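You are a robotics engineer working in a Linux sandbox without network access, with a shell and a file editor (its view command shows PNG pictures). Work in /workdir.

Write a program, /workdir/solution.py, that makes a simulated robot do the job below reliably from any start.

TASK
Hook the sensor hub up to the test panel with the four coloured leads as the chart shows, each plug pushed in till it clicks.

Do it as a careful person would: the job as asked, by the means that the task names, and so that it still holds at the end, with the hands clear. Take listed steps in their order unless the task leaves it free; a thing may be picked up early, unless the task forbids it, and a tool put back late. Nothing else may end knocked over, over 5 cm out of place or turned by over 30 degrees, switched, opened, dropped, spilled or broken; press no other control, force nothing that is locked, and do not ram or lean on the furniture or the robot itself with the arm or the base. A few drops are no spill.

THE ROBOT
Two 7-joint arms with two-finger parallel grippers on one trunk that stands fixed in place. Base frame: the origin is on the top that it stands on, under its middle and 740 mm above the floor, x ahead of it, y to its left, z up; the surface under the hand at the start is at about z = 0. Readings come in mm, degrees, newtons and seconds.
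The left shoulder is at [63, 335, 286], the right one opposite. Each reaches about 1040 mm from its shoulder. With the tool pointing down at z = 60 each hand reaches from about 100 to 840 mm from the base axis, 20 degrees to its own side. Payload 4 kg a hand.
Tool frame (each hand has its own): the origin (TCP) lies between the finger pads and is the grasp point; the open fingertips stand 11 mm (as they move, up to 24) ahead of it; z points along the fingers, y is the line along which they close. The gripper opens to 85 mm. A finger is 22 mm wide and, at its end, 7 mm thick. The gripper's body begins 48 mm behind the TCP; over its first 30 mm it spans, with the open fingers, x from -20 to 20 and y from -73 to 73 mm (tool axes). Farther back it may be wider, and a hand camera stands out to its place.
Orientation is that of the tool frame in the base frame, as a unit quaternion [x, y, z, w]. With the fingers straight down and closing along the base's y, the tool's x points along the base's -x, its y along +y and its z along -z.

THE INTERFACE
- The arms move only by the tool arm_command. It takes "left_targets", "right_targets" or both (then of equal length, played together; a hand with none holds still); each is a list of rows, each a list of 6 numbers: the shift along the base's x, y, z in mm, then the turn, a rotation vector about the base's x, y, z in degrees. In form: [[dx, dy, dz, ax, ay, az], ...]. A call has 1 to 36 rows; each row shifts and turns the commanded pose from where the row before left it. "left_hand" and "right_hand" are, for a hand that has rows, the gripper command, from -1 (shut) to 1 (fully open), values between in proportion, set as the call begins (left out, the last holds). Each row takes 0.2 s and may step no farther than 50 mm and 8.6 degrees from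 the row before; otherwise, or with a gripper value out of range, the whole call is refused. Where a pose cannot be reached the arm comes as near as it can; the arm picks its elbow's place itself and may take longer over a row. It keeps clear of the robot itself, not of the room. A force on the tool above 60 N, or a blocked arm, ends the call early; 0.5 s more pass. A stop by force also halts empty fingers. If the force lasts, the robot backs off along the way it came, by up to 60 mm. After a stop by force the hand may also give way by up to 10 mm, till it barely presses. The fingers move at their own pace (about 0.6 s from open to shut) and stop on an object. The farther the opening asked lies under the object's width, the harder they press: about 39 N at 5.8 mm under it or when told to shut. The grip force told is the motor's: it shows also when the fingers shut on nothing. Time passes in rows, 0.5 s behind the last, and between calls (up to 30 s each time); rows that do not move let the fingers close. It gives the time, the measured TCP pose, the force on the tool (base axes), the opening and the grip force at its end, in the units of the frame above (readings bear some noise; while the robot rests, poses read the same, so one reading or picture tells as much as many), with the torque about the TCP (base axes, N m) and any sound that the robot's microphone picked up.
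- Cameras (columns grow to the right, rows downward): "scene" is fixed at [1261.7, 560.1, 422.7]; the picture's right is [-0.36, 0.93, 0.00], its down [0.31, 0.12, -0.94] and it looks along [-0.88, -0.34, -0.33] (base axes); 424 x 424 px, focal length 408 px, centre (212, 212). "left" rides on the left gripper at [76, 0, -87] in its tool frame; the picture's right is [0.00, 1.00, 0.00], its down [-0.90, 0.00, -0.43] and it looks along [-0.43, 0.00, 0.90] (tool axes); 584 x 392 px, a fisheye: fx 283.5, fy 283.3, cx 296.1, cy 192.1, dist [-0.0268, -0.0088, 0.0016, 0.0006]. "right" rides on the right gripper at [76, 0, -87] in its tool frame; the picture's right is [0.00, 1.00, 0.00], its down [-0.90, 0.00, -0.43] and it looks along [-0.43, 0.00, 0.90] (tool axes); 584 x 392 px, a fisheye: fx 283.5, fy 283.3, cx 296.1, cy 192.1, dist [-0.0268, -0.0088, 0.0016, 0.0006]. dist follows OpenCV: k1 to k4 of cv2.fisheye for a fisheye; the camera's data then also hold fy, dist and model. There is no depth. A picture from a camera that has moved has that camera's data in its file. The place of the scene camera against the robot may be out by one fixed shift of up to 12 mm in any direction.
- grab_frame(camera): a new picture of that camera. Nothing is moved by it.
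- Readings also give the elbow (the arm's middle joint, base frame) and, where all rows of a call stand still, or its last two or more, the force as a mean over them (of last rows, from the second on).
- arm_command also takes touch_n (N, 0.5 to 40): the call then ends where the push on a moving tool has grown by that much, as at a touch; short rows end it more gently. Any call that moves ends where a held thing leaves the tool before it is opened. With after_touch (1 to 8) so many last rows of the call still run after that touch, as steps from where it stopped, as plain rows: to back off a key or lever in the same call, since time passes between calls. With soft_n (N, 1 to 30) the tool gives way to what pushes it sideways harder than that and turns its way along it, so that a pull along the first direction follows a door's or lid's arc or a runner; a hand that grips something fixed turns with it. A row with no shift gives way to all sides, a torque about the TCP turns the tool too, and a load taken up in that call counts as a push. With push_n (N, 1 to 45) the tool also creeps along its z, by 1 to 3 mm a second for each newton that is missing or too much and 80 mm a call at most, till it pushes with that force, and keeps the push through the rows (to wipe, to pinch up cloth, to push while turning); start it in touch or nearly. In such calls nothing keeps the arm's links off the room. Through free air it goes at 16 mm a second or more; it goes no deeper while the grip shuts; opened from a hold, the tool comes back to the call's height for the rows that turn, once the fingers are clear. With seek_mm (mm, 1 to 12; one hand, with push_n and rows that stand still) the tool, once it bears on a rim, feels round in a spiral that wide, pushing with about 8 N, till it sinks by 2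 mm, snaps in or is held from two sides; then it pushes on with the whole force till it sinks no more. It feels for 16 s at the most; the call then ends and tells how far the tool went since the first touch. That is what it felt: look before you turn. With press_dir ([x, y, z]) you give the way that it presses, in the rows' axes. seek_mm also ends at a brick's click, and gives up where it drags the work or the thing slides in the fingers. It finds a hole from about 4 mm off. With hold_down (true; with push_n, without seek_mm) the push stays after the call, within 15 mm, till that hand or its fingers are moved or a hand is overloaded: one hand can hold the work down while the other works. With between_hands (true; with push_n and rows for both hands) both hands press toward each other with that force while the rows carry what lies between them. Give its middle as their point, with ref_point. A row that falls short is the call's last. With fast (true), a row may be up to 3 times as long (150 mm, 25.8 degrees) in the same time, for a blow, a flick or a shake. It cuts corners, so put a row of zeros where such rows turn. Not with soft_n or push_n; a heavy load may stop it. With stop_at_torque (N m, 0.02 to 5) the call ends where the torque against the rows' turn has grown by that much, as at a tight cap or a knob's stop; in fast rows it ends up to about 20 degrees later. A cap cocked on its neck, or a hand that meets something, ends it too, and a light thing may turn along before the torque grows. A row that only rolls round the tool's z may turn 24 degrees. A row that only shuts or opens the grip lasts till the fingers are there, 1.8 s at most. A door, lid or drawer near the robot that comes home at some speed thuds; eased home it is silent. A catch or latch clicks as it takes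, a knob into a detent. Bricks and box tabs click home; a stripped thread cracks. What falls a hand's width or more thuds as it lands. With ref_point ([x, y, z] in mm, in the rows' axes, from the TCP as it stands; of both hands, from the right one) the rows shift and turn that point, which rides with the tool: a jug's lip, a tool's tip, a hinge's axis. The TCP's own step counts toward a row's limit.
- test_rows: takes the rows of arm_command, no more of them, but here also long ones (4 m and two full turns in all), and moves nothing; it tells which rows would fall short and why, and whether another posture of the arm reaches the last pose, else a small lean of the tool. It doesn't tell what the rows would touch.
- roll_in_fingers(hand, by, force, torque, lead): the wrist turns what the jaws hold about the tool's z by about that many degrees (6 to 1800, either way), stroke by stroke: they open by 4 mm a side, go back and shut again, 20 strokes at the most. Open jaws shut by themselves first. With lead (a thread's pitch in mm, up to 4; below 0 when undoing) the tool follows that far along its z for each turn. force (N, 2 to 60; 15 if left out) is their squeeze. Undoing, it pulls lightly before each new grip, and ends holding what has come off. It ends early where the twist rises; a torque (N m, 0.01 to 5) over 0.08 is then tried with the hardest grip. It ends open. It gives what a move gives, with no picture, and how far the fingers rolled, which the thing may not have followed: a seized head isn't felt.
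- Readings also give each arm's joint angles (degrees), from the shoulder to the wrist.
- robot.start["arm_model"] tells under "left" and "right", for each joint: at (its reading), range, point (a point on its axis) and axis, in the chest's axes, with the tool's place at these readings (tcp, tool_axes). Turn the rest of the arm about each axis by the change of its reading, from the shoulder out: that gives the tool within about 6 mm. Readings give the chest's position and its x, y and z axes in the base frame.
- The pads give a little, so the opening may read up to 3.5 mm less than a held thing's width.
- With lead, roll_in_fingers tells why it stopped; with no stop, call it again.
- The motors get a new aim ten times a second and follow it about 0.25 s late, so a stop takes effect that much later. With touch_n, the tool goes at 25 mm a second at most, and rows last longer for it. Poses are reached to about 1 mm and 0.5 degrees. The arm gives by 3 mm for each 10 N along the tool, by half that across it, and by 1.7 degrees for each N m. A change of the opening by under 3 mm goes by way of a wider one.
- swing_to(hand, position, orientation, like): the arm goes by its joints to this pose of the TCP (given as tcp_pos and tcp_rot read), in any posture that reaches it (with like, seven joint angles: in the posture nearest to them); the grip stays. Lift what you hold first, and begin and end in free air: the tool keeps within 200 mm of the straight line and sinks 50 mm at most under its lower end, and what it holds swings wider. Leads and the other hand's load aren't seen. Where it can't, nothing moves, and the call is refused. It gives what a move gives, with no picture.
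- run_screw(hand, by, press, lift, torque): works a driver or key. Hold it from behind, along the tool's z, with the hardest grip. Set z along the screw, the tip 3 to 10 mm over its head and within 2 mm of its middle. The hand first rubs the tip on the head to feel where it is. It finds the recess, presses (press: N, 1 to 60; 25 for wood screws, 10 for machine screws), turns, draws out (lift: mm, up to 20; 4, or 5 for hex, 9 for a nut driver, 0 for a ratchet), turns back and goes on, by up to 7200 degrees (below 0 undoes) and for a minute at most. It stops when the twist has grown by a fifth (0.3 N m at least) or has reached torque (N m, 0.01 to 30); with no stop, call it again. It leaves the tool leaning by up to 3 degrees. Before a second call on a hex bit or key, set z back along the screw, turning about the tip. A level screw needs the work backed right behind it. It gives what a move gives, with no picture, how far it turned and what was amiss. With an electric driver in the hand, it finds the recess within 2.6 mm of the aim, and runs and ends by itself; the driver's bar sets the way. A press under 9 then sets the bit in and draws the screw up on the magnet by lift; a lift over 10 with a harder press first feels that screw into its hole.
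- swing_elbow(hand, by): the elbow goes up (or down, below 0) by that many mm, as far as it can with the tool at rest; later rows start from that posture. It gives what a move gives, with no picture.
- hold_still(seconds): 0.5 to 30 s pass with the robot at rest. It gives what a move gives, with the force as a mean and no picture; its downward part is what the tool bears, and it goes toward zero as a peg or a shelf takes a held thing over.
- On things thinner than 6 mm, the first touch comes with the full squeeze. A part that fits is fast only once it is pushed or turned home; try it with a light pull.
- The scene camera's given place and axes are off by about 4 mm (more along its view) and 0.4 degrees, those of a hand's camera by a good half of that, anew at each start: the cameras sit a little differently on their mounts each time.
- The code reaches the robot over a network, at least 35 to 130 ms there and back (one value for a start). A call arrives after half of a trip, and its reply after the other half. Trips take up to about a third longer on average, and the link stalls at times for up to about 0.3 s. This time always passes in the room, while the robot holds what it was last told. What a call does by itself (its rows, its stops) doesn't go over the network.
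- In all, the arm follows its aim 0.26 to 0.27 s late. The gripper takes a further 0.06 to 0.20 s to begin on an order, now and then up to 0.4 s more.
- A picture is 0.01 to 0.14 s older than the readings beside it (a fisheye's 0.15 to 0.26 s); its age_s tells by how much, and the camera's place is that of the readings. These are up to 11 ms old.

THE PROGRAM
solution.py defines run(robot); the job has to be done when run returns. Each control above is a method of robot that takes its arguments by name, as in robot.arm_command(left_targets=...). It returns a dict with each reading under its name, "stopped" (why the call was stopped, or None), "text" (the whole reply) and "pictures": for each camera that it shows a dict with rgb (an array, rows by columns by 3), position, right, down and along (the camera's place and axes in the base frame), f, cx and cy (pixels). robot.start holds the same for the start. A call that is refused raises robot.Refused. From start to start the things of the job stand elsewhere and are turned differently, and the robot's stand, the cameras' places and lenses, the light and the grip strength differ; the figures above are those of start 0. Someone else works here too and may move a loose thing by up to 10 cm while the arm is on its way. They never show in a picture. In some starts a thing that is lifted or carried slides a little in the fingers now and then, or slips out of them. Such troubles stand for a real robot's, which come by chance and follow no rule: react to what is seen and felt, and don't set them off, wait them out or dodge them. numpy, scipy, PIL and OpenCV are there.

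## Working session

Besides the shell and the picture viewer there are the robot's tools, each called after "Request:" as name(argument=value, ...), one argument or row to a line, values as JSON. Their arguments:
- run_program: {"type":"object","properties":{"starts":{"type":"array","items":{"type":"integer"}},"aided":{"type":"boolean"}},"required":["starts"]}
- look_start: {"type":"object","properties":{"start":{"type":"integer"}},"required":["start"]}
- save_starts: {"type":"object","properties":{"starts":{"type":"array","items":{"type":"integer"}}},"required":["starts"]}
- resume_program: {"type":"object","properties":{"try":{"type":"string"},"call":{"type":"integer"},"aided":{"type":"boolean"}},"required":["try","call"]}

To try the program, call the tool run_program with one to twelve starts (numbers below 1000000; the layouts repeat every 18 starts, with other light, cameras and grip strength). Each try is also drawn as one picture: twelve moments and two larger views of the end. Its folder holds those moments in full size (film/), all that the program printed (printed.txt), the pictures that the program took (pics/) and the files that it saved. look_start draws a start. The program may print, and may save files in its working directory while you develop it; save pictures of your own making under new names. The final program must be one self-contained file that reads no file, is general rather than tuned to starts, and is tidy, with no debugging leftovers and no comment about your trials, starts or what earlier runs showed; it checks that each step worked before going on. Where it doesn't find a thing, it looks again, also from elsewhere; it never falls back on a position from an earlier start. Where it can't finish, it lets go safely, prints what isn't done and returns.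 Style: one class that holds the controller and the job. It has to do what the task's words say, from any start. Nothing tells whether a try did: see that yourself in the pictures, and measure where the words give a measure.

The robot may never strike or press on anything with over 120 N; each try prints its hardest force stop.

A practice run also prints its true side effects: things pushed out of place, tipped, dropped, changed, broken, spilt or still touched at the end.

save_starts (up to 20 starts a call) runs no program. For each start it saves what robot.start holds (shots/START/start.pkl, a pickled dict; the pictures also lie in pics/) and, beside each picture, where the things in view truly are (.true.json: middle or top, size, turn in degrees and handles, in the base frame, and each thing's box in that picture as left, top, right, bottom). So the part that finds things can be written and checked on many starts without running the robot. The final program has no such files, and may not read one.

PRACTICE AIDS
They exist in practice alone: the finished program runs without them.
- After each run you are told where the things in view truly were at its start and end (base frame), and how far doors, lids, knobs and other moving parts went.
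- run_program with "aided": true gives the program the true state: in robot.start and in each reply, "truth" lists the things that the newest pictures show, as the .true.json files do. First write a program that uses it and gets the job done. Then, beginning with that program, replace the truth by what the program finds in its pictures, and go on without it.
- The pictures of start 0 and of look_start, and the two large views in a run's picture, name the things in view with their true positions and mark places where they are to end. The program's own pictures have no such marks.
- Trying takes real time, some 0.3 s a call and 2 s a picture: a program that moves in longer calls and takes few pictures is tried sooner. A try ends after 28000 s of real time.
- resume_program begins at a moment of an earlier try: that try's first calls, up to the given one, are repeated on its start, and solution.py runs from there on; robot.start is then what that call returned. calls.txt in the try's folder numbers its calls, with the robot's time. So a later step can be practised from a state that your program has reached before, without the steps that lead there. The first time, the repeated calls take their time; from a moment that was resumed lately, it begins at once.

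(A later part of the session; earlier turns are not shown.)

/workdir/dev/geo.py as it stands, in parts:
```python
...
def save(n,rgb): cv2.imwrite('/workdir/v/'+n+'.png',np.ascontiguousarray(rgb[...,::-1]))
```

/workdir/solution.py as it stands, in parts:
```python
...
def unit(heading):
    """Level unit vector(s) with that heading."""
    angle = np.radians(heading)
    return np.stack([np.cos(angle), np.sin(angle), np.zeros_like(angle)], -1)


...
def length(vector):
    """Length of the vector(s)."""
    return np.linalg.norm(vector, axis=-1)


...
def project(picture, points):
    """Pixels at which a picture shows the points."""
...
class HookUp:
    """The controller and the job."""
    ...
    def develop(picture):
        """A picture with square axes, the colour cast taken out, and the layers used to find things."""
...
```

Request:
run_program(
  starts=[270004,270016,270015,270001,270002,270006,270008,270010,270011,270013,270009,270003],
)

```text
start 270004: the program ran to its end; ended at 1421 s after 583 calls; force stops 0; side effects: none; picture: runs/035_start270004/film.png
truly, at the start (base frame, mm): green lead middle [344.0, -482.0, 3.0]; green plug middle [138.0, -301.0, 8.0], turned 52.0 degrees; green plug middle [548.0, -665.0, 8.0], turned 53.0 degrees; yellow lead middle [224.0, -297.0, 3.0]; yellow plug middle [4.0, -123.0, 8.0], turned 56.0 degrees; yellow plug middle [444.0, -471.0, 8.0], turned 62.0 degrees; purple lead middle [282.0, -221.0, 4.0]; purple plug middle [77.0, -39.0, 8.0], turned -148.0 degrees; purple plug middle [494.0, -392.0, 8.0], turned -34.0 degrees; orange lead middle [387.0, -300.0, 3.0]; orange plug middle [216.0, -79.0, 8.0], turned 56.0 degrees; orange plug middle [559.0, -521.0, 8.0], turned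 158.0 degrees; hook-up chart middle [596.0, -111.0, 133.0], turned -37.0 degrees
truly, at the end (base frame, mm): green lead middle [335.0, -366.0, 26.0]; green plug middle [319.0, -173.0, 51.0], turned -42.0 degrees; green plug middle [529.0, -382.0, 51.0], turned -48.0 degrees; yellow lead middle [310.0, -311.0, 25.0]; yellow plug middle [254.0, -108.0, 52.0], turned -25.0 degrees; yellow plug middle [496.0, -350.0, 51.0], turned 172.0 degrees; purple lead middle [306.0, -337.0, 22.0]; purple plug middle [352.0, -205.0, 51.0], turned 133.0 degrees; purple plug middle [463.0, -318.0, 51.0], turned -48.0 degrees; orange lead middle [335.0, -313.0, 31.0]; orange plug middle [287.0, -140.0, 51.0], turned -42.0 degrees; orange plug middle [430.0, -286.0, 53.0], turned -34.0 degrees
from the left, the hub takes yellow orange green purple and the panel orange purple yellow green
yellow clicked into the panel
green clicked into the hub
orange clicked into the panel
orange clicked into the hub
green clicked into the panel
yellow clicked into the hub
purple clicked into the panel
purple clicked into the hub
done: all four leads are plugged in at both ends

start 270016: the program ran to its end; ended at 978 s after 453 calls; force stops 0; side effects: none; picture: runs/035_start270016/film.png
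truly, at the start (base frame, mm): green lead middle [288.0, -463.0, 3.0]; green plug middle [103.0, -261.0, 8.0], turned 46.0 degrees; green plug middle [471.0, -667.0, 8.0], turned 46.0 degrees; yellow lead middle [401.0, -362.0, 3.0]; yellow plug middle [181.0, -190.0, 8.0], turned 53.0 degrees; yellow plug middle [625.0, -530.0, 8.0], turned 52.0 degrees; purple lead middle [242.0, -274.0, 3.0]; purple plug middle [44.0, -85.0, 8.0], turned 98.0 degrees; purple plug middle [438.0, -465.0, 8.0], turned 63.0 degrees; orange lead middle [426.0, -357.0, 4.0]; orange plug middle [263.0, -131.0, 8.0], turned 37.0 degrees; orange plug middle [591.0, -578.0, 8.0], turned -127.0 degrees; hook-up chart middle [484.0, -27.0, 133.0], turned -41.0 degrees
truly, at the end (base frame, mm): green lead middle [335.0, -370.0, 23.0]; green plug middle [319.0, -173.0, 51.0], turned -25.0 degrees; green plug middle [529.0, -382.0, 51.0], turned 161.0 degrees; yellow lead middle [304.0, -318.0, 21.0]; yellow plug middle [254.0, -108.0, 51.0], turned -11.0 degrees; yellow plug middle [496.0, -350.0, 51.0], turned -49.0 degrees; purple lead middle [293.0, -290.0, 28.0]; purple plug middle [352.0, -205.0, 51.0], turned -40.0 degrees; purple plug middle [463.0, -317.0, 51.0], turned -176.0 degrees; orange lead middle [299.0, -329.0, 26.0]; orange plug middle [287.0, -140.0, 52.0], turned -45.0 degrees; orange plug middle [431.0, -285.0, 51.0], turned -45.0 degrees
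from the left, the hub takes yellow orange green purple and the panel orange purple yellow green
purple clicked into the panel
orange clicked into the hub
green clicked into the hub
yellow clicked into the hub
yellow clicked into the panel
orange clicked into the panel
purple clicked into the hub
green clicked into the panel
done: all four leads are plugged in at both ends

start 270015: the program ran to its end; ended at 858 s after 398 calls; force stops 0; side effects: none; picture: runs/035_start270015/film.png
truly, at the start (base frame, mm): green lead middle [318.0, -465.0, 3.0]; green plug middle [116.0, -282.0, 8.0], turned 41.0 degrees; green plug middle [519.0, -651.0, 8.0], turned 33.0 degrees; yellow lead middle [217.0, -347.0, 4.0]; yellow plug middle [32.0, -139.0, 8.0], turned 35.0 degrees; yellow plug middle [391.0, -561.0, 8.0], turned -131.0 degrees; purple lead middle [322.0, -363.0, 3.0]; purple plug middle [134.0, -164.0, 8.0], turned 115.0 degrees; purple plug middle [510.0, -563.0, 8.0], turned 68.0 degrees; orange lead middle [454.0, -352.0, 3.0]; orange plug middle [241.0, -170.0, 8.0], turned 54.0 degrees; orange plug middle [668.0, -532.0, 8.0], turned 60.0 degrees; hook-up chart middle [600.0, -96.0, 133.0], turned -51.0 degrees
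truly, at the end (base frame, mm): green lead middle [350.0, -373.0, 23.0]; green plug middle [319.0, -173.0, 51.0], turned 131.0 degrees; green plug middle [529.0, -382.0, 51.0], turned -148.0 degrees; yellow lead middle [297.0, -311.0, 18.0]; yellow plug middle [254.0, -108.0, 52.0], turned 23.0 degrees; yellow plug middle [496.0, -349.0, 51.0], turned 143.0 degrees; purple lead middle [341.0, -341.0, 27.0]; purple plug middle [352.0, -205.0, 52.0], turned 123.0 degrees; purple plug middle [463.0, -317.0, 52.0], turned -45.0 degrees; orange lead middle [327.0, -318.0, 21.0]; orange plug middle [287.0, -140.0, 51.0], turned 128.0 degrees; orange plug middle [431.0, -285.0, 51.0], turned -105.0 degrees
from the left, the hub takes yellow orange green purple and the panel orange purple yellow green
orange clicked into the hub
purple clicked into the hub
yellow clicked into the panel
purple clicked into the panel
orange clicked into the panel
yellow clicked into the hub
green clicked into the hub
green clicked into the panel
done: all four leads are plugged in at both ends

start 270001: the program ran to its end; ended at 662 s after 347 calls; force stops 0; side effects: none; picture: runs/035_start270001/film.png
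truly, at the start (base frame, mm): green lead middle [395.0, 47.0, 4.0]; green plug middle [178.0, -101.0, 8.0], turned 147.0 degrees; green plug middle [647.0, 50.0, 8.0], turned 57.0 degrees; yellow lead middle [503.0, 97.0, 3.0]; yellow plug middle [294.0, -90.0, 8.0], turned 137.0 degrees; yellow plug middle [711.0, 284.0, 8.0], turned 147.0 degrees; purple lead middle [506.0, 216.0, 5.0]; purple plug middle [355.0, 1.0, 8.0], turned 160.0 degrees; purple plug middle [726.0, 373.0, 8.0], turned -58.0 degrees; orange lead middle [365.0, 183.0, 3.0]; orange plug middle [172.0, -20.0, 8.0], turned 143.0 degrees; orange plug middle [556.0, 388.0, 8.0], turned 154.0 degrees; hook-up chart middle [317.0, 483.0, 133.0], turned 39.0 degrees
truly, at the end (base frame, mm): green lead middle [466.0, 190.0, 30.0]; green plug middle [314.0, 178.0, 51.0], turned 49.0 degrees; green plug middle [523.0, 387.0, 51.0], turned -123.0 degrees; yellow lead middle [438.0, 150.0, 26.0]; yellow plug middle [250.0, 113.0, 51.0], turned 58.0 degrees; yellow plug middle [491.0, 355.0, 51.0], turned -42.0 degrees; purple lead middle [502.0, 215.0, 25.0]; purple plug middle [347.0, 210.0, 51.0], turned 42.0 degrees; purple plug middle [458.0, 322.0, 52.0], turned 34.0 degrees; orange lead middle [451.0, 129.0, 31.0]; orange plug middle [282.0, 145.0, 52.0], turned 43.0 degrees; orange plug middle [426.0, 290.0, 51.0], turned 48.0 degrees; hook-up chart middle [317.0, 483.0, 133.0], turned 39.0 degrees
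from the left, the hub takes yellow orange green purple and the panel orange purple yellow green
purple clicked into the hub
green clicked into the panel
orange clicked into the hub
green clicked into the hub
yellow clicked into the panel
yellow clicked into the hub
purple clicked into the panel
orange clicked into the panel
done: all four leads are plugged in at both ends

start 270002: the program ran to its end; ended at 684 s after 337 calls; force stops 0; side effects: none; picture: runs/035_start270002/film.png
truly, at the start (base frame, mm): green lead middle [202.0, -300.0, 4.0]; green plug middle [42.0, -79.0, 8.0], turned -144.0 degrees; green plug middle [354.0, -526.0, 8.0], turned 41.0 degrees; yellow lead middle [266.0, -383.0, 3.0]; yellow plug middle [71.0, -184.0, 8.0], turned 34.0 degrees; yellow plug middle [464.0, -580.0, 8.0], turned -121.0 degrees; purple lead middle [395.0, -355.0, 3.0]; purple plug middle [221.0, -143.0, 8.0], turned 110.0 degrees; purple plug middle [567.0, -568.0, 8.0], turned 64.0 degrees; orange lead middle [350.0, -236.0, 3.0]; orange plug middle [192.0, -5.0, 8.0], turned 39.0 degrees; orange plug middle [509.0, -466.0, 8.0], turned 45.0 degrees; hook-up chart middle [601.0, -76.0, 133.0], turned -41.0 degrees
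truly, at the end (base frame, mm): green lead middle [322.0, -334.0, 26.0]; green plug middle [320.0, -173.0, 52.0], turned -44.0 degrees; green plug middle [528.0, -382.0, 52.0], turned 142.0 degrees; yellow lead middle [291.0, -316.0, 27.0]; yellow plug middle [255.0, -108.0, 52.0], turned -44.0 degrees; yellow plug middle [496.0, -349.0, 52.0], turned 143.0 degrees; purple lead middle [377.0, -349.0, 30.0]; purple plug middle [352.0, -205.0, 52.0], turned 121.0 degrees; purple plug middle [463.0, -318.0, 51.0], turned -49.0 degrees; orange lead middle [335.0, -255.0, 27.0]; orange plug middle [287.0, -140.0, 51.0], turned -45.0 degrees; orange plug middle [431.0, -285.0, 51.0], turned 162.0 degrees
from the left, the hub takes yellow orange green purple and the panel orange purple yellow green
purple clicked into the hub
green clicked into the panel
green clicked into the hub
orange clicked into the panel
orange clicked into the hub
yellow clicked into the panel
yellow clicked into the hub
purple clicked into the panel
done: all four leads are plugged in at both ends

start 270006: the program ran to its end; ended at 608 s after 291 calls; force stops 0; side effects: none; picture: runs/035_start270006/film.png
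truly, at the start (base frame, mm): green lead middle [529.0, 196.0, 4.0]; green plug middle [345.0, -7.0, 9.0], turned 48.0 degrees; green plug middle [719.0, 394.0, 8.0], turned 155.0 degrees; yellow lead middle [458.0, 144.0, 4.0]; yellow plug middle [279.0, -70.0, 8.0], turned 145.0 degrees; yellow plug middle [629.0, 365.0, 8.0], turned 144.0 degrees; purple lead middle [437.0, 340.0, 3.0]; purple plug middle [214.0, 181.0, 8.0], turned -116.0 degrees; purple plug middle [663.0, 496.0, 8.0], turned -74.0 degrees; orange lead middle [367.0, 237.0, 4.0]; orange plug middle [174.0, 33.0, 8.0], turned -123.0 degrees; orange plug middle [558.0, 441.0, 8.0], turned 51.0 degrees; hook-up chart middle [240.0, 559.0, 133.0], turned 40.0 degrees
truly, at the end (base frame, mm): green lead middle [440.0, 265.0, 23.0]; green plug middle [243.0, 249.0, 52.0], turned 51.0 degrees; green plug middle [453.0, 458.0, 51.0], turned 28.0 degrees; yellow lead middle [381.0, 216.0, 25.0]; yellow plug middle [178.0, 183.0, 52.0], turned 45.0 degrees; yellow plug middle [420.0, 425.0, 52.0], turned -4.0 degrees; purple lead middle [433.0, 293.0, 28.0]; purple plug middle [276.0, 281.0, 52.0], turned -157.0 degrees; purple plug middle [388.0, 393.0, 52.0], turned 45.0 degrees; orange lead middle [361.0, 221.0, 23.0]; orange plug middle [211.0, 216.0, 52.0], turned 46.0 degrees; orange plug middle [356.0, 360.0, 51.0], turned -131.0 degrees; hook-up chart middle [240.0, 559.0, 133.0], turned 40.0 degrees
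from the left, the hub takes yellow orange green purple and the panel orange purple yellow green
purple clicked into the hub
yellow clicked into the panel
orange clicked into the panel
orange clicked into the hub
green clicked into the hub
yellow clicked into the hub
green clicked into the panel
purple clicked into the panel
done: all four leads are plugged in at both ends

start 270008: the program ran to its end; ended at 782 s after 410 calls; force stops 0; side effects: none; picture: runs/035_start270008/film.png
truly, at the start (base frame, mm): green lead middle [538.0, 39.0, 3.0]; green plug middle [367.0, -176.0, 8.0], turned 145.0 degrees; green plug middle [711.0, 251.0, 8.0], turned 146.0 degrees; yellow lead middle [561.0, 126.0, 3.0]; yellow plug middle [359.0, -68.0, 8.0], turned 138.0 degrees; yellow plug middle [762.0, 321.0, 8.0], turned 144.0 degrees; purple lead middle [519.0, 256.0, 3.0]; purple plug middle [343.0, 46.0, 8.0], turned -149.0 degrees; purple plug middle [696.0, 465.0, 8.0], turned 165.0 degrees; orange lead middle [364.0, 210.0, 3.0]; orange plug middle [153.0, 25.0, 8.0], turned 136.0 degrees; orange plug middle [573.0, 396.0, 8.0], turned 142.0 degrees; hook-up chart middle [307.0, 497.0, 133.0], turned 38.0 degrees
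truly, at the end (base frame, mm): green lead middle [471.0, 181.0, 29.0]; green plug middle [315.0, 178.0, 52.0], turned 43.0 degrees; green plug middle [526.0, 382.0, 53.0], turned 60.0 degrees; yellow lead middle [441.0, 143.0, 26.0]; yellow plug middle [249.0, 113.0, 52.0], turned 161.0 degrees; yellow plug middle [490.0, 354.0, 52.0], turned 156.0 degrees; purple lead middle [482.0, 196.0, 32.0]; purple plug middle [347.0, 210.0, 51.0], turned 133.0 degrees; purple plug middle [458.0, 322.0, 52.0], turned 42.0 degrees; orange lead middle [394.0, 187.0, 19.0]; orange plug middle [282.0, 145.0, 52.0], turned 95.0 degrees; orange plug middle [426.0, 290.0, 52.0], turned 45.0 degrees; hook-up chart middle [307.0, 497.0, 133.0], turned 38.0 degrees
from the left, the hub takes yellow orange green purple and the panel orange purple yellow green
purple clicked into the hub
yellow clicked into the hub
green clicked into the panel
green clicked into the hub
orange clicked into the hub
purple clicked into the panel
yellow clicked into the panel
orange clicked into the panel
done: all four leads are plugged in at both ends

start 270010: the program ran to its end; ended at 589 s after 283 calls; force stops 0; side effects: none; picture: runs/035_start270010/film.png
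truly, at the start (base frame, mm): green lead middle [595.0, 187.0, 3.0]; green plug middle [424.0, -27.0, 8.0], turned 145.0 degrees; green plug middle [768.0, 399.0, 8.0], turned 145.0 degrees; yellow lead middle [399.0, 116.0, 4.0]; yellow plug middle [254.0, -123.0, 8.0], turned 148.0 degrees; yellow plug middle [546.0, 353.0, 8.0], turned 122.0 degrees; purple lead middle [506.0, 263.0, 3.0]; purple plug middle [282.0, 104.0, 8.0], turned 104.0 degrees; purple plug middle [731.0, 419.0, 8.0], turned 129.0 degrees; orange lead middle [429.0, 159.0, 5.0]; orange plug middle [229.0, -36.0, 8.0], turned 145.0 degrees; orange plug middle [643.0, 339.0, 8.0], turned -128.0 degrees; hook-up chart middle [292.0, 524.0, 133.0], turned 48.0 degrees
truly, at the end (base frame, mm): green lead middle [511.0, 194.0, 22.0]; green plug middle [314.0, 178.0, 51.0], turned 167.0 degrees; green plug middle [524.0, 387.0, 51.0], turned 4.0 degrees; yellow lead middle [446.0, 143.0, 22.0]; yellow plug middle [250.0, 112.0, 51.0], turned 128.0 degrees; yellow plug middle [491.0, 354.0, 51.0], turned -131.0 degrees; purple lead middle [490.0, 239.0, 29.0]; purple plug middle [347.0, 210.0, 51.0], turned -157.0 degrees; purple plug middle [458.0, 322.0, 52.0], turned 6.0 degrees; orange lead middle [439.0, 143.0, 22.0]; orange plug middle [282.0, 145.0, 51.0], turned 48.0 degrees; orange plug middle [426.0, 290.0, 51.0], turned -78.0 degrees; hook-up chart middle [292.0, 524.0, 133.0], turned 48.0 degrees
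from the left, the hub takes yellow orange green purple and the panel orange purple yellow green
yellow clicked into the panel
purple clicked into the hub
green clicked into the hub
orange clicked into the panel
orange clicked into the hub
yellow clicked into the hub
purple clicked into the panel
green clicked into the panel
done: all four leads are plugged in at both ends

start 270011: the program ran to its end; ended at 776 s after 349 calls; force stops 0; side effects: none; picture: runs/035_start270011/film.png
truly, at the start (base frame, mm): green lead middle [186.0, -337.0, 3.0]; green plug middle [32.0, -111.0, 8.0], turned 37.0 degrees; green plug middle [338.0, -565.0, 8.0], turned 34.0 degrees; yellow lead middle [298.0, -438.0, 4.0]; yellow plug middle [108.0, -232.0, 9.0], turned -45.0 degrees; yellow plug middle [489.0, -642.0, 8.0], turned 40.0 degrees; purple lead middle [298.0, -234.0, 3.0]; purple plug middle [155.0, 0.0, 8.0], turned 167.0 degrees; purple plug middle [434.0, -473.0, 8.0], turned 48.0 degrees; orange lead middle [380.0, -375.0, 5.0]; orange plug middle [179.0, -194.0, 8.0], turned 37.0 degrees; orange plug middle [587.0, -549.0, 8.0], turned 34.0 degrees; hook-up chart middle [567.0, -96.0, 133.0], turned -41.0 degrees
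truly, at the end (base frame, mm): green lead middle [324.0, -352.0, 22.0]; green plug middle [319.0, -173.0, 51.0], turned -39.0 degrees; green plug middle [529.0, -382.0, 51.0], turned 159.0 degrees; yellow lead middle [288.0, -315.0, 26.0]; yellow plug middle [255.0, -108.0, 51.0], turned -41.0 degrees; yellow plug middle [496.0, -349.0, 51.0], turned -139.0 degrees; purple lead middle [318.0, -297.0, 22.0]; purple plug middle [351.0, -206.0, 52.0], turned -42.0 degrees; purple plug middle [463.0, -317.0, 51.0], turned -116.0 degrees; orange lead middle [345.0, -315.0, 24.0]; orange plug middle [287.0, -140.0, 51.0], turned 78.0 degrees; orange plug middle [430.0, -285.0, 51.0], turned -49.0 degrees
from the left, the hub takes yellow orange green purple and the panel orange purple yellow green
orange clicked into the hub
purple clicked into the panel
yellow clicked into the panel
green clicked into the panel
green clicked into the hub
purple clicked into the hub
orange clicked into the panel
yellow clicked into the hub
done: all four leads are plugged in at both ends

start 270013: the program ran to its end; ended at 716 s after 343 calls; force stops 0; side effects: none; picture: runs/035_start270013/film.png
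truly, at the start (base frame, mm): green lead middle [337.0, 410.0, 3.0]; green plug middle [497.0, 632.0, 8.0], turned -22.0 degrees; green plug middle [172.0, 191.0, 8.0], turned 3.0 degrees; yellow lead middle [157.0, 324.0, 3.0]; yellow plug middle [316.0, 555.0, 8.0], turned -30.0 degrees; yellow plug middle [0.0, 92.0, 8.0], turned -24.0 degrees; purple lead middle [263.0, 267.0, 3.0]; purple plug middle [441.0, 475.0, 8.0], turned 34.0 degrees; purple plug middle [84.0, 60.0, 8.0], turned -15.0 degrees; orange lead middle [391.0, 301.0, 3.0]; orange plug middle [577.0, 510.0, 8.0], turned -37.0 degrees; orange plug middle [205.0, 92.0, 8.0], turned -31.0 degrees; hook-up chart middle [604.0, 94.0, 133.0], turned -141.0 degrees
truly, at the end (base frame, mm): green lead middle [311.0, 311.0, 22.0]; green plug middle [464.0, 317.0, 51.0], turned -132.0 degrees; green plug middle [254.0, 109.0, 52.0], turned 161.0 degrees; yellow lead middle [313.0, 335.0, 23.0]; yellow plug middle [528.0, 382.0, 52.0], turned 17.0 degrees; yellow plug middle [287.0, 140.0, 51.0], turned -139.0 degrees; purple lead middle [276.0, 282.0, 25.0]; purple plug middle [431.0, 285.0, 51.0], turned -61.0 degrees; purple plug middle [319.0, 173.0, 53.0], turned -95.0 degrees; orange lead middle [373.0, 290.0, 16.0]; orange plug middle [496.0, 350.0, 51.0], turned -135.0 degrees; orange plug middle [351.0, 206.0, 52.0], turned 74.0 degrees
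from the left, the hub takes yellow orange green purple and the panel orange purple yellow green
purple clicked into the hub
green clicked into the panel
yellow clicked into the hub
orange clicked into the panel
orange clicked into the hub
green clicked into the hub
yellow clicked into the panel
purple clicked into the panel
done: all four leads are plugged in at both ends

start 270009: the program ran to its end; ended at 870 s after 380 calls; force stops 0; side effects: none; picture: runs/035_start270009/film.png
truly, at the start (base frame, mm): green lead middle [198.0, -302.0, 4.0]; green plug middle [-20.0, -136.0, 8.0], turned -115.0 degrees; green plug middle [399.0, -485.0, 8.0], turned 36.0 degrees; yellow lead middle [310.0, -433.0, 3.0]; yellow plug middle [127.0, -227.0, 8.0], turned -104.0 degrees; yellow plug middle [494.0, -643.0, 8.0], turned 28.0 degrees; purple lead middle [427.0, -324.0, 4.0]; purple plug middle [239.0, -127.0, 8.0], turned 41.0 degrees; purple plug middle [600.0, -536.0, 8.0], turned -138.0 degrees; orange lead middle [342.0, -194.0, 3.0]; orange plug middle [177.0, 27.0, 8.0], turned 27.0 degrees; orange plug middle [487.0, -424.0, 8.0], turned -135.0 degrees; hook-up chart middle [611.0, -157.0, 133.0], turned -52.0 degrees
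truly, at the end (base frame, mm): green lead middle [337.0, -363.0, 22.0]; green plug middle [319.0, -173.0, 51.0], turned -41.0 degrees; green plug middle [529.0, -382.0, 51.0], turned -156.0 degrees; yellow lead middle [293.0, -318.0, 23.0]; yellow plug middle [255.0, -108.0, 51.0], turned -35.0 degrees; yellow plug middle [496.0, -350.0, 51.0], turned -48.0 degrees; purple lead middle [368.0, -381.0, 26.0]; purple plug middle [352.0, -205.0, 51.0], turned 27.0 degrees; purple plug middle [464.0, -318.0, 51.0], turned -166.0 degrees; orange lead middle [298.0, -212.0, 24.0]; orange plug middle [287.0, -141.0, 51.0], turned -41.0 degrees; orange plug middle [431.0, -284.0, 51.0], turned -148.0 degrees
from the left, the hub takes yellow orange green purple and the panel orange purple yellow green
purple clicked into the hub
orange clicked into the panel
green clicked into the panel
yellow clicked into the hub
yellow clicked into the panel
green clicked into the hub
orange clicked into the hub
purple clicked into the panel
done: all four leads are plugged in at both ends

start 270003: the program ran to its end; ended at 1021 s after 462 calls; force stops 0; side effects: none; picture: runs/035_start270003/film.png
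truly, at the start (base frame, mm): green lead middle [379.0, -421.0, 3.0]; green plug middle [199.0, -214.0, 8.0], turned 44.0 degrees; green plug middle [556.0, -630.0, 8.0], turned 45.0 degrees; yellow lead middle [285.0, -391.0, 3.0]; yellow plug middle [92.0, -188.0, 8.0], turned 48.0 degrees; yellow plug middle [480.0, -592.0, 8.0], turned 54.0 degrees; purple lead middle [449.0, -321.0, 3.0]; purple plug middle [264.0, -119.0, 8.0], turned 114.0 degrees; purple plug middle [632.0, -525.0, 8.0], turned 67.0 degrees; orange lead middle [375.0, -288.0, 3.0]; orange plug middle [189.0, -80.0, 8.0], turned 46.0 degrees; orange plug middle [563.0, -496.0, 8.0], turned 52.0 degrees; hook-up chart middle [540.0, -81.0, 133.0], turned -45.0 degrees
truly, at the end (base frame, mm): green lead middle [341.0, -370.0, 21.0]; green plug middle [319.0, -174.0, 51.0], turned 37.0 degrees; green plug middle [529.0, -382.0, 51.0], turned -51.0 degrees; yellow lead middle [290.0, -315.0, 22.0]; yellow plug middle [254.0, -108.0, 51.0], turned -28.0 degrees; yellow plug middle [496.0, -350.0, 51.0], turned -50.0 degrees; purple lead middle [323.0, -370.0, 36.0]; purple plug middle [352.0, -205.0, 51.0], turned -47.0 degrees; purple plug middle [464.0, -317.0, 51.0], turned -75.0 degrees; orange lead middle [339.0, -277.0, 22.0]; orange plug middle [287.0, -140.0, 51.0], turned 45.0 degrees; orange plug middle [431.0, -285.0, 51.0], turned -50.0 degrees
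from the left, the hub takes yellow orange green purple and the panel orange purple yellow green
green clicked into the hub
orange clicked into the hub
orange clicked into the panel
yellow clicked into the hub
yellow clicked into the panel
green clicked into the panel
purple clicked into the panel
purple clicked into the hub
done: all four leads are plugged in at both ends
```

```bash
cd /workdir; md5sum solution.py; ls runs/035_start270008 runs/035_start270008/film; ls runs/035_start270008/pics | grep png | tr '\n' ' '; tail -32 runs/035_start270008/calls.txt | tr '\n' ';'
```

```text
5006058bb50a43c9535cfa6c42a3bc04  solution.py
runs/035_start270008:
calls.txt
film
film.png
pics
printed.txt
solution.py

runs/035_start270008/film:
00_0s.png
01_29s.png
02_60s.png
03_101s.png
04_142s.png
05_189s.png
06_243s.png
07_318s.png
08_398s.png
09_528s.png
10_659s.png
11_782s.png
000_left.png 000_right.png 000_scene.png 008_left.png 013_left.png 018_left.png 022_left.png 027_left.png 032_left.png 037_left.png 048_left.png 063_left.png 067_left.png 073_left.png 084_left.png 098_left.png 102_left.png 107_left.png 112_left.png 116_left.png 121_left.png 138_left.png 143_left.png 147_left.png 158_left.png 174_left.png 179_left.png 183_left.png 204_left.png 208_left.png 212_left.png 223_left.png 239_left.png 243_left.png 248_left.png 258_left.png 274_left.png 278_left.png 282_left.png 286_left.png 291_left.png 295_left.png 304_left.png 317_left.png 322_left.png 326_left.png 330_left.png 334_left.png 338_left.png 348_left.png 364_left.png 368_left.png 372_left.png 392_left.png 396_left.png 400_left.png 418_left.png 422_left.png 426_left.png 436_left.png 448_left.png 453_left.png 379 719.9 s grab_frame;380 720.9 s test_rows;381 726.5 s arm_command;382 727.5 s hold_still;383 727.6 s grab_frame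;384 728.7 s test_rows;385 729.5 s arm_command;386 734.2 s arm_command;387 735.0 s arm_command;388 736.6 s arm_command;389 736.7 s test_rows;390 748.4 s arm_command;391 749.4 s hold_still;392 749.5 s grab_frame;393 750.0 s test_rows;394 751.2 s arm_command;395 753.0 s arm_command;396 761.7 s arm_command;397 764.1 s arm_command;398 765.5 s arm_command;399 766.9 s arm_command;400 768.5 s arm_command;401 768.8 s test_rows;402 770.8 s arm_command;403 771.9 s hold_still;404 772.0 s grab_frame;405 772.7 s test_rows;406 774.9 s arm_command;407 776.0 s hold_still;408 776.1 s grab_frame;409 776.9 s test_rows;410 782.5 s arm_command;
```

View /workdir/runs/035_start270008/film.png

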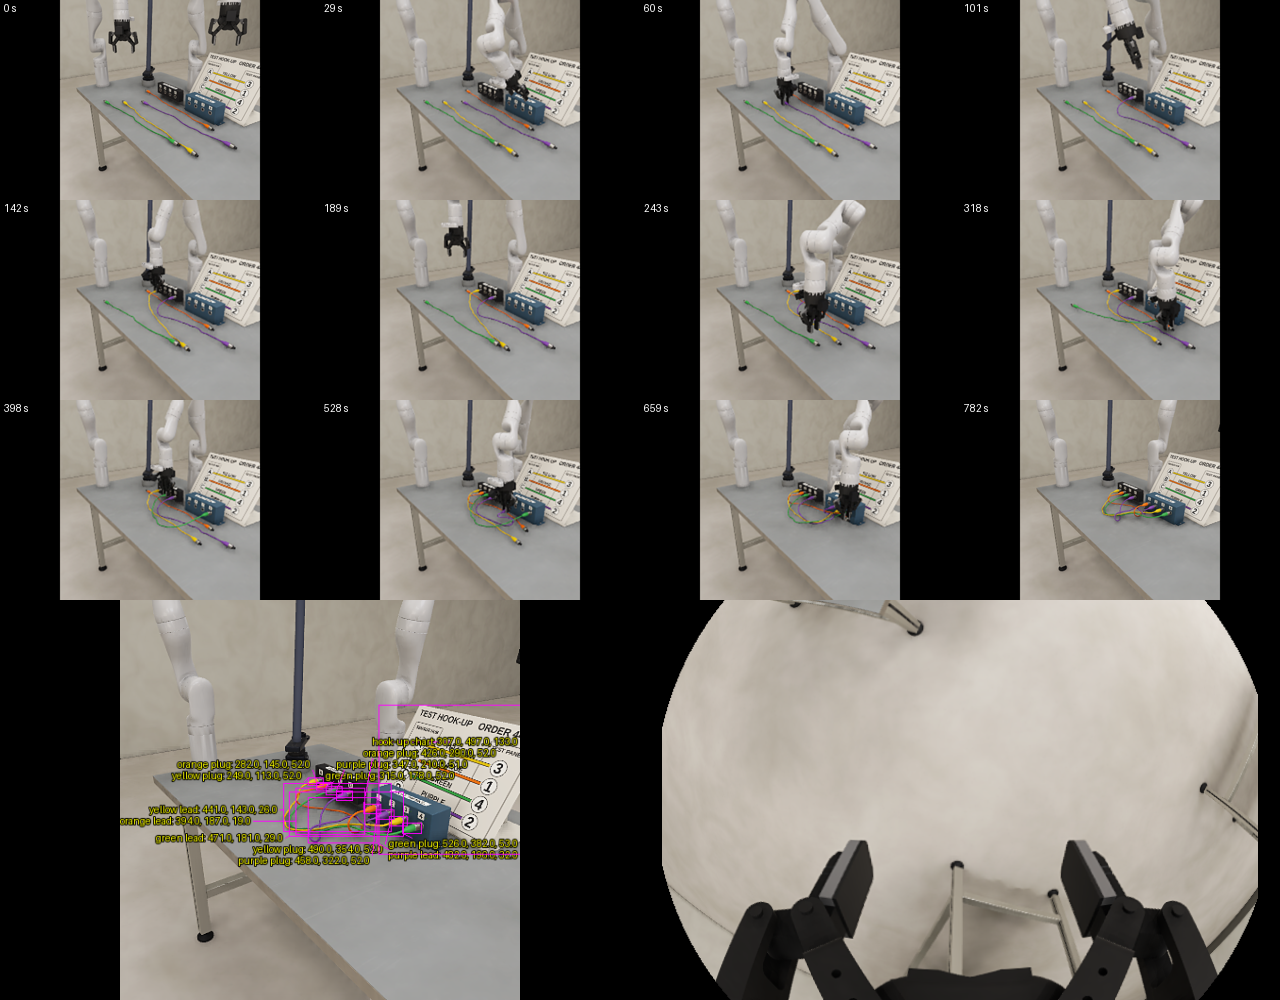

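```bash
cd /workdir; ls runs/035_start270001/pics | grep png | tail -2; python3 -c "
from PIL import Image
import glob
a=Image.open('runs/035_start270008/pics/453_left.png').convert('RGB')
b=Image.open(sorted(glob.glob('runs/035_start270001/pics/*.png'))[-1]).convert('RGB')
W=Image.new('RGB',(1500,1400))
W.paste(a.crop((42,0,542,233)).resize((1500,700),Image.LANCZOS),(0,0)); W.paste(b.crop((42,0,542,233)).resize((1500,700),Image.LANCZOS),(0,700)); W.save('v/z.png')
"; cat dev/fake.py
```

```text
383_left.png
387_left.png
import sys; sys.path.insert(0,'/workdir')
from solution import *
import geo, copy
class Fake:
    class Refused(Exception): pass
    def __init__(s,n):
        s.start=geo.ld(n); s.now={k:copy.deepcopy(v) for k,v in s.start.items() if k!='pictures'}; s.h=None
    def arm_command(s,**k):
        for hand in HANDS:
            rows=k.get(hand+'_targets')
            if not rows: continue
            assert len(rows)<=36
            for r in rows:
                assert length(np.array(r[:3]))<=50 and length(np.array(r[3:]))<=8.6,r
                s.h.now=s.now; p0=s.h.pose(hand)
                s.now[hand+'_tcp_pos']=list(np.add(s.now[hand+'_tcp_pos'],r[:3]))
                s.now[hand+'_tcp_rot']=list((Rotation.from_rotvec(r[3:],degrees=True)*Rotation.from_quat(s.now[hand+'_tcp_rot'])).as_quat())
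                p=s.h.pose(hand); w=s.h.wrist(hand,p)
                s.now[hand+'_joint angles'][6]=(p[3]-heading_of(w)-180)*s.h.wrist_sense[hand]
                s.now[hand+'_elbow']=list(s.h.shoulder[hand]+w*0.5+[0,0,250])
                s.now['time']+=0.2
        s.now['time']+=0.5; return s.now
    def test_rows(s,**k): return {}
    def hold_still(s,seconds): s.now['time']+=1; return s.now
BOX={'A':[((216.4,245.6),135),((391,421.5),135)],'A2':[((287,175),135),((463,351),135)],'B':[((315.6,-147.7),45),((492,-324),45)],'C':[((490.7,323.9),-45),((313,146),-45)]}
def kind(n): return {0:'A',6:'A',1:'A2',8:'A2',10:'A2',17:'A2',5:'C',13:'C'}.get(n%18,'B')
def boxes(n): return [{'middle':np.array([*m,52.]),'heading':float(h)} for m,h in BOX[kind(n)]]
def make(n):
    r=Fake(n); h=HookUp(r); r.h=h; return h
if __name__=='__main__':
  import time
  for n in (0,1,2,5,12,29):
    h=make(n); t=time.time(); h.photograph=lambda hand:print('  ',hand,h.pose(hand).round(),round(h.now['time']),end='')
    g=boxes(n)[1]; print(n)
    list(h.views(h.lattice(g, range(-330, 331, 110), (3,), (65,)), -unit(g['heading']),h.lattice(g, range(-240, 241, 60), (220, 270, 320), (410,)),1))
    h.boxes=boxes(n)
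    for box in h.boxes: list(h.views(h.lattice(box, (-85, 0, 85), (3,), (40, 88)), -unit(box["heading"]), h.lattice(box, range(-100, 101, 25), (130, 155, 180), (150, 180, 210)),1))
    b=h.bench(); pts=np.r_[h.lattice(b,(-280,0,280),(-135,),(45,)),h.lattice(b,(-280,0,280),(-230,),(210,))]
    list(h.views(pts,-unit(b['heading'])*0.87+0.5*UP,h.lattice(b,range(-160,161,40),(20,70,120,170),(290,340,390)),1))
    print(' cpu',round(time.time()-t))
```

View /workdir/v/z.png

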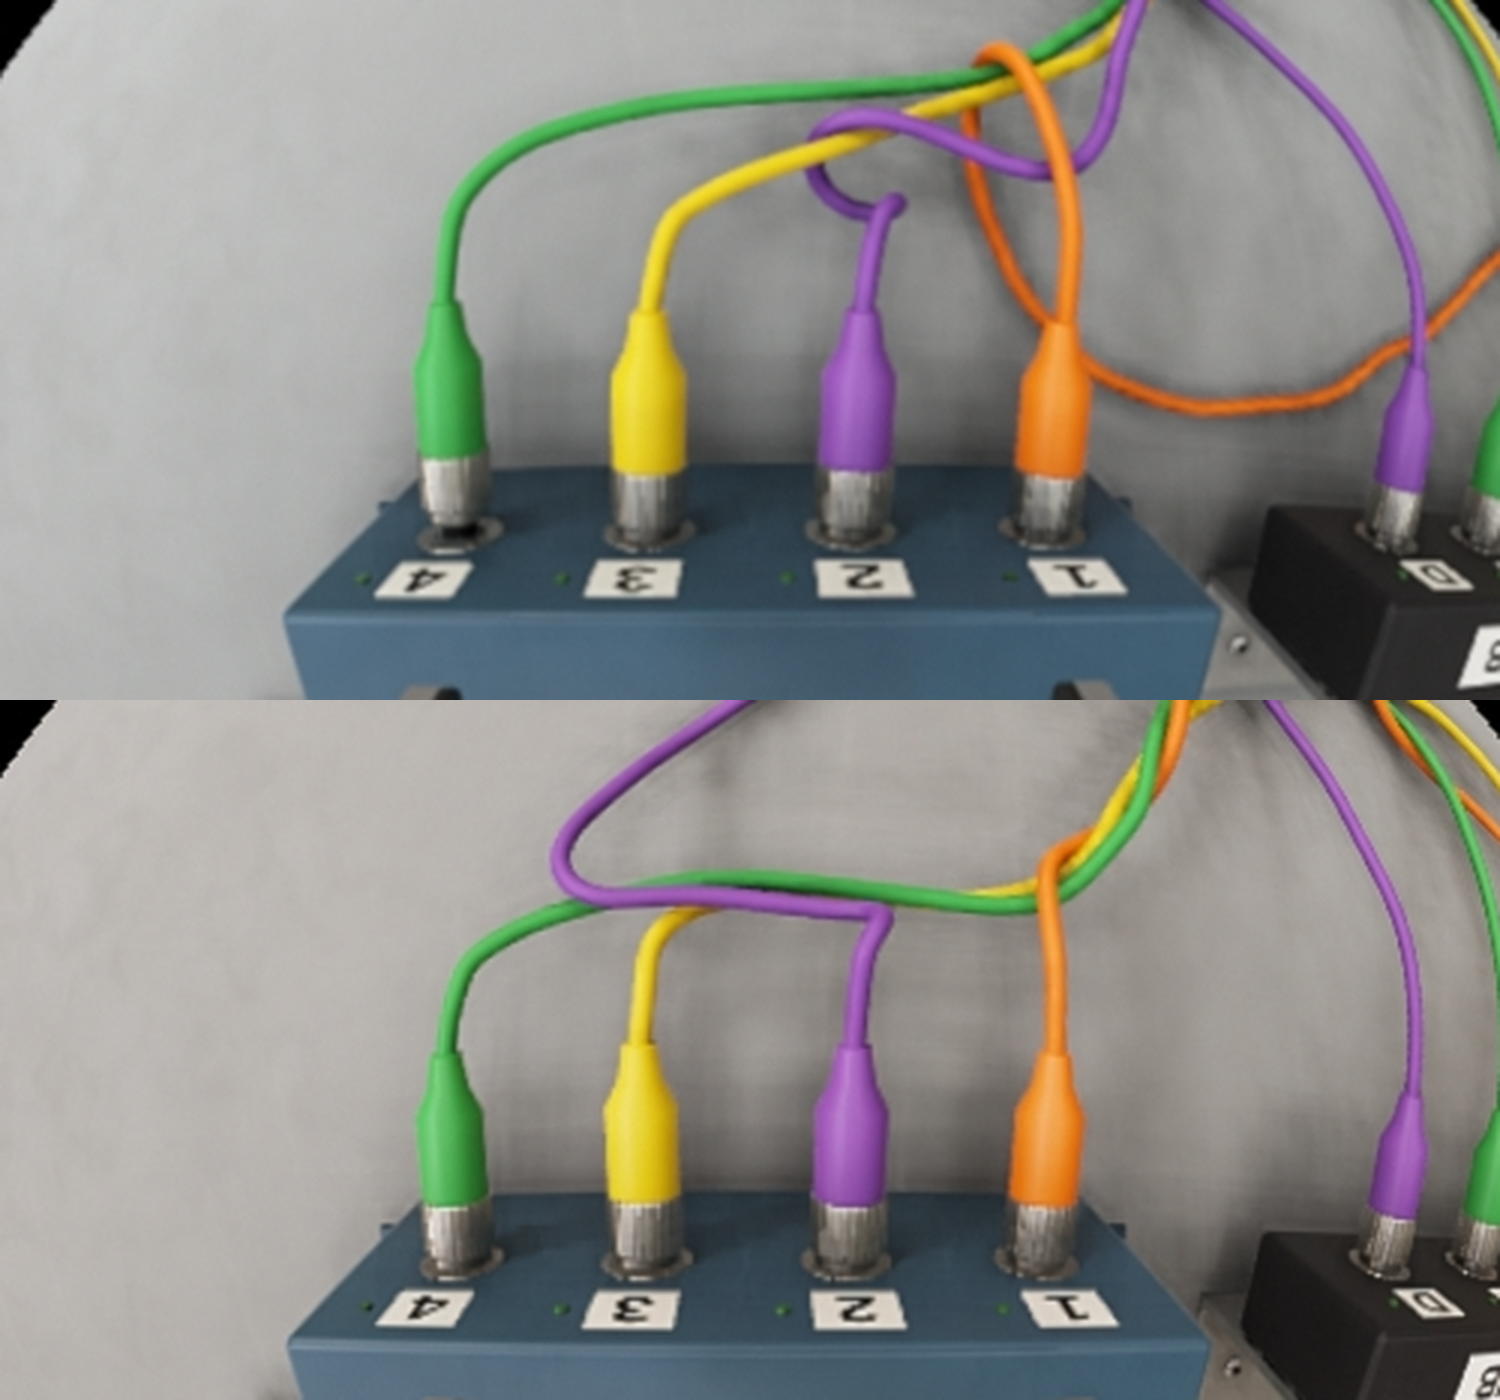

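```bash
cd /workdir; cat runs/035_start270008/pics/453_left.json | head -c 900; echo; cat > dev/t_g.py <<'EOF'
import sys, glob, json; sys.path.insert(0,'/workdir')
from solution import *
from PIL import Image, ImageDraw
def load(f):
    d=json.load(open(f[:-3]+'json')); d['rgb']=np.array(Image.open(f).convert('RGB')); return d
if __name__=='__main__':
    fs=sorted(glob.glob('/workdir/runs/035_start270008/pics/*_left.png'))
    P=np.array([463,351,52.])+67.5*unit(45.)-12*unit(135.)
    tiles=[]
    for f in fs:
        if int(f.split('/')[-1][:3])<215: continue
        p=HookUp.develop(load(f)); c=project(p,P); d=length(P-p['position']); r=40*283/d
        if not(0<c[0]<584 and 0<c[1]<392): continue
        im=Image.open(f).convert('RGB').transform((200,200),Image.EXTENT,(c[0]-r,c[1]-r,c[0]+r,c[1]+r),Image.BICUBIC)
        ImageDraw.Draw(im).text((2,2),f.split('/')[-1][:3],fill='red'); tiles.append(im)
    W=Image.new('RGB',(1400,200*((len(tiles)+6)//7)))
    for i,t in enumerate(tiles): W.paste(t,(200*(i%7),200*(i//7)))
    W.save('/workdir/v/z.png')
EOF
python3 dev/t_g.py
```

```text
{"position": [516.6, 293.6, 229.7], "right": [-0.7067, -0.7075, -0.0056], "down": [-0.6382, 0.6341, 0.4366], "along": [-0.3054, 0.3122, -0.8996], "f": 283.5, "cx": 296.1, "cy": 192.1, "fy": 283.3, "dist": [-0.0268, -0.0088, 0.0016, 0.0006], "model": "fisheye", "age_s": 0.237}
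```

View /workdir/v/z.png

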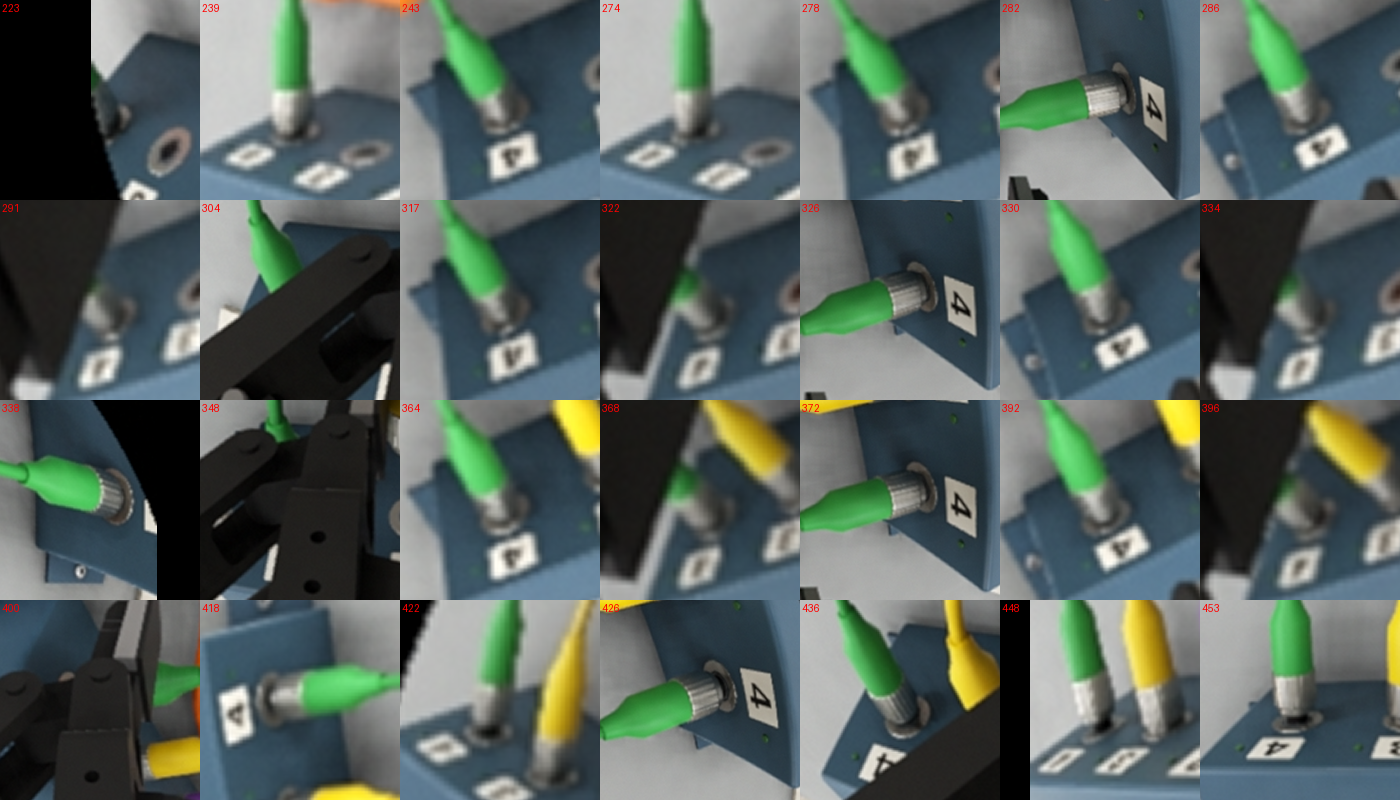

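```bash
cd /workdir; python3 -c "
from PIL import Image
W=Image.new('RGB',(1752,1176))
for i,n in enumerate((392,400,418,426)):
    W.paste(Image.open(f'runs/035_start270008/pics/{n}_left.png').convert('RGB').resize((876,588),Image.LANCZOS),(876*(i%2),588*(i//2)))
W.save('v/z.png')
"; sed -n 345,380p runs/035_start270008/calls.txt | tr '\n' ';'; for n in 400 418; do cat runs/035_start270008/pics/${n}_left.json | cut -c1-170; echo; done
```

```text
345 669.5 s arm_command;346 671.2 s arm_command;347 671.5 s test_rows;348 674.5 s arm_command;349 675.5 s hold_still;350 675.6 s grab_frame;351 675.9 s test_rows;352 678.7 s arm_command;353 679.8 s hold_still;354 679.9 s grab_frame;355 680.6 s test_rows;356 685.0 s arm_command;357 686.1 s hold_still;358 686.2 s grab_frame;359 687.1 s test_rows;360 688.5 s arm_command;361 693.3 s arm_command;362 694.1 s arm_command;363 695.9 s arm_command;364 696.0 s test_rows;365 699.1 s arm_command;366 699.2 s test_rows;367 702.3 s arm_command;368 707.0 s arm_command;369 708.4 s arm_command;370 710.1 s arm_command;371 711.9 s arm_command;372 712.1 s test_rows;373 714.3 s arm_command;374 715.4 s hold_still;375 715.5 s grab_frame;376 715.7 s test_rows;377 718.7 s arm_command;378 719.8 s hold_still;379 719.9 s grab_frame;380 720.9 s test_rows;{"position": [644.7, 407.8, 166.9], "right": [0.458, -0.889, -0.0002], "down": [-0.8025, -0.4137, 0.43], "along": [-0.3824, -0.1967, -0.9028], "f": 283.5, "cx": 296.1, "c

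{"position": [707.3, 257.9, 359.7], "right": [0.7039, -0.7103, 0.0058], "down": [-0.6433, -0.6341, 0.429], "along": [-0.3009, -0.3058, -0.9033], "f": 283.5, "cx": 296.1, 
```

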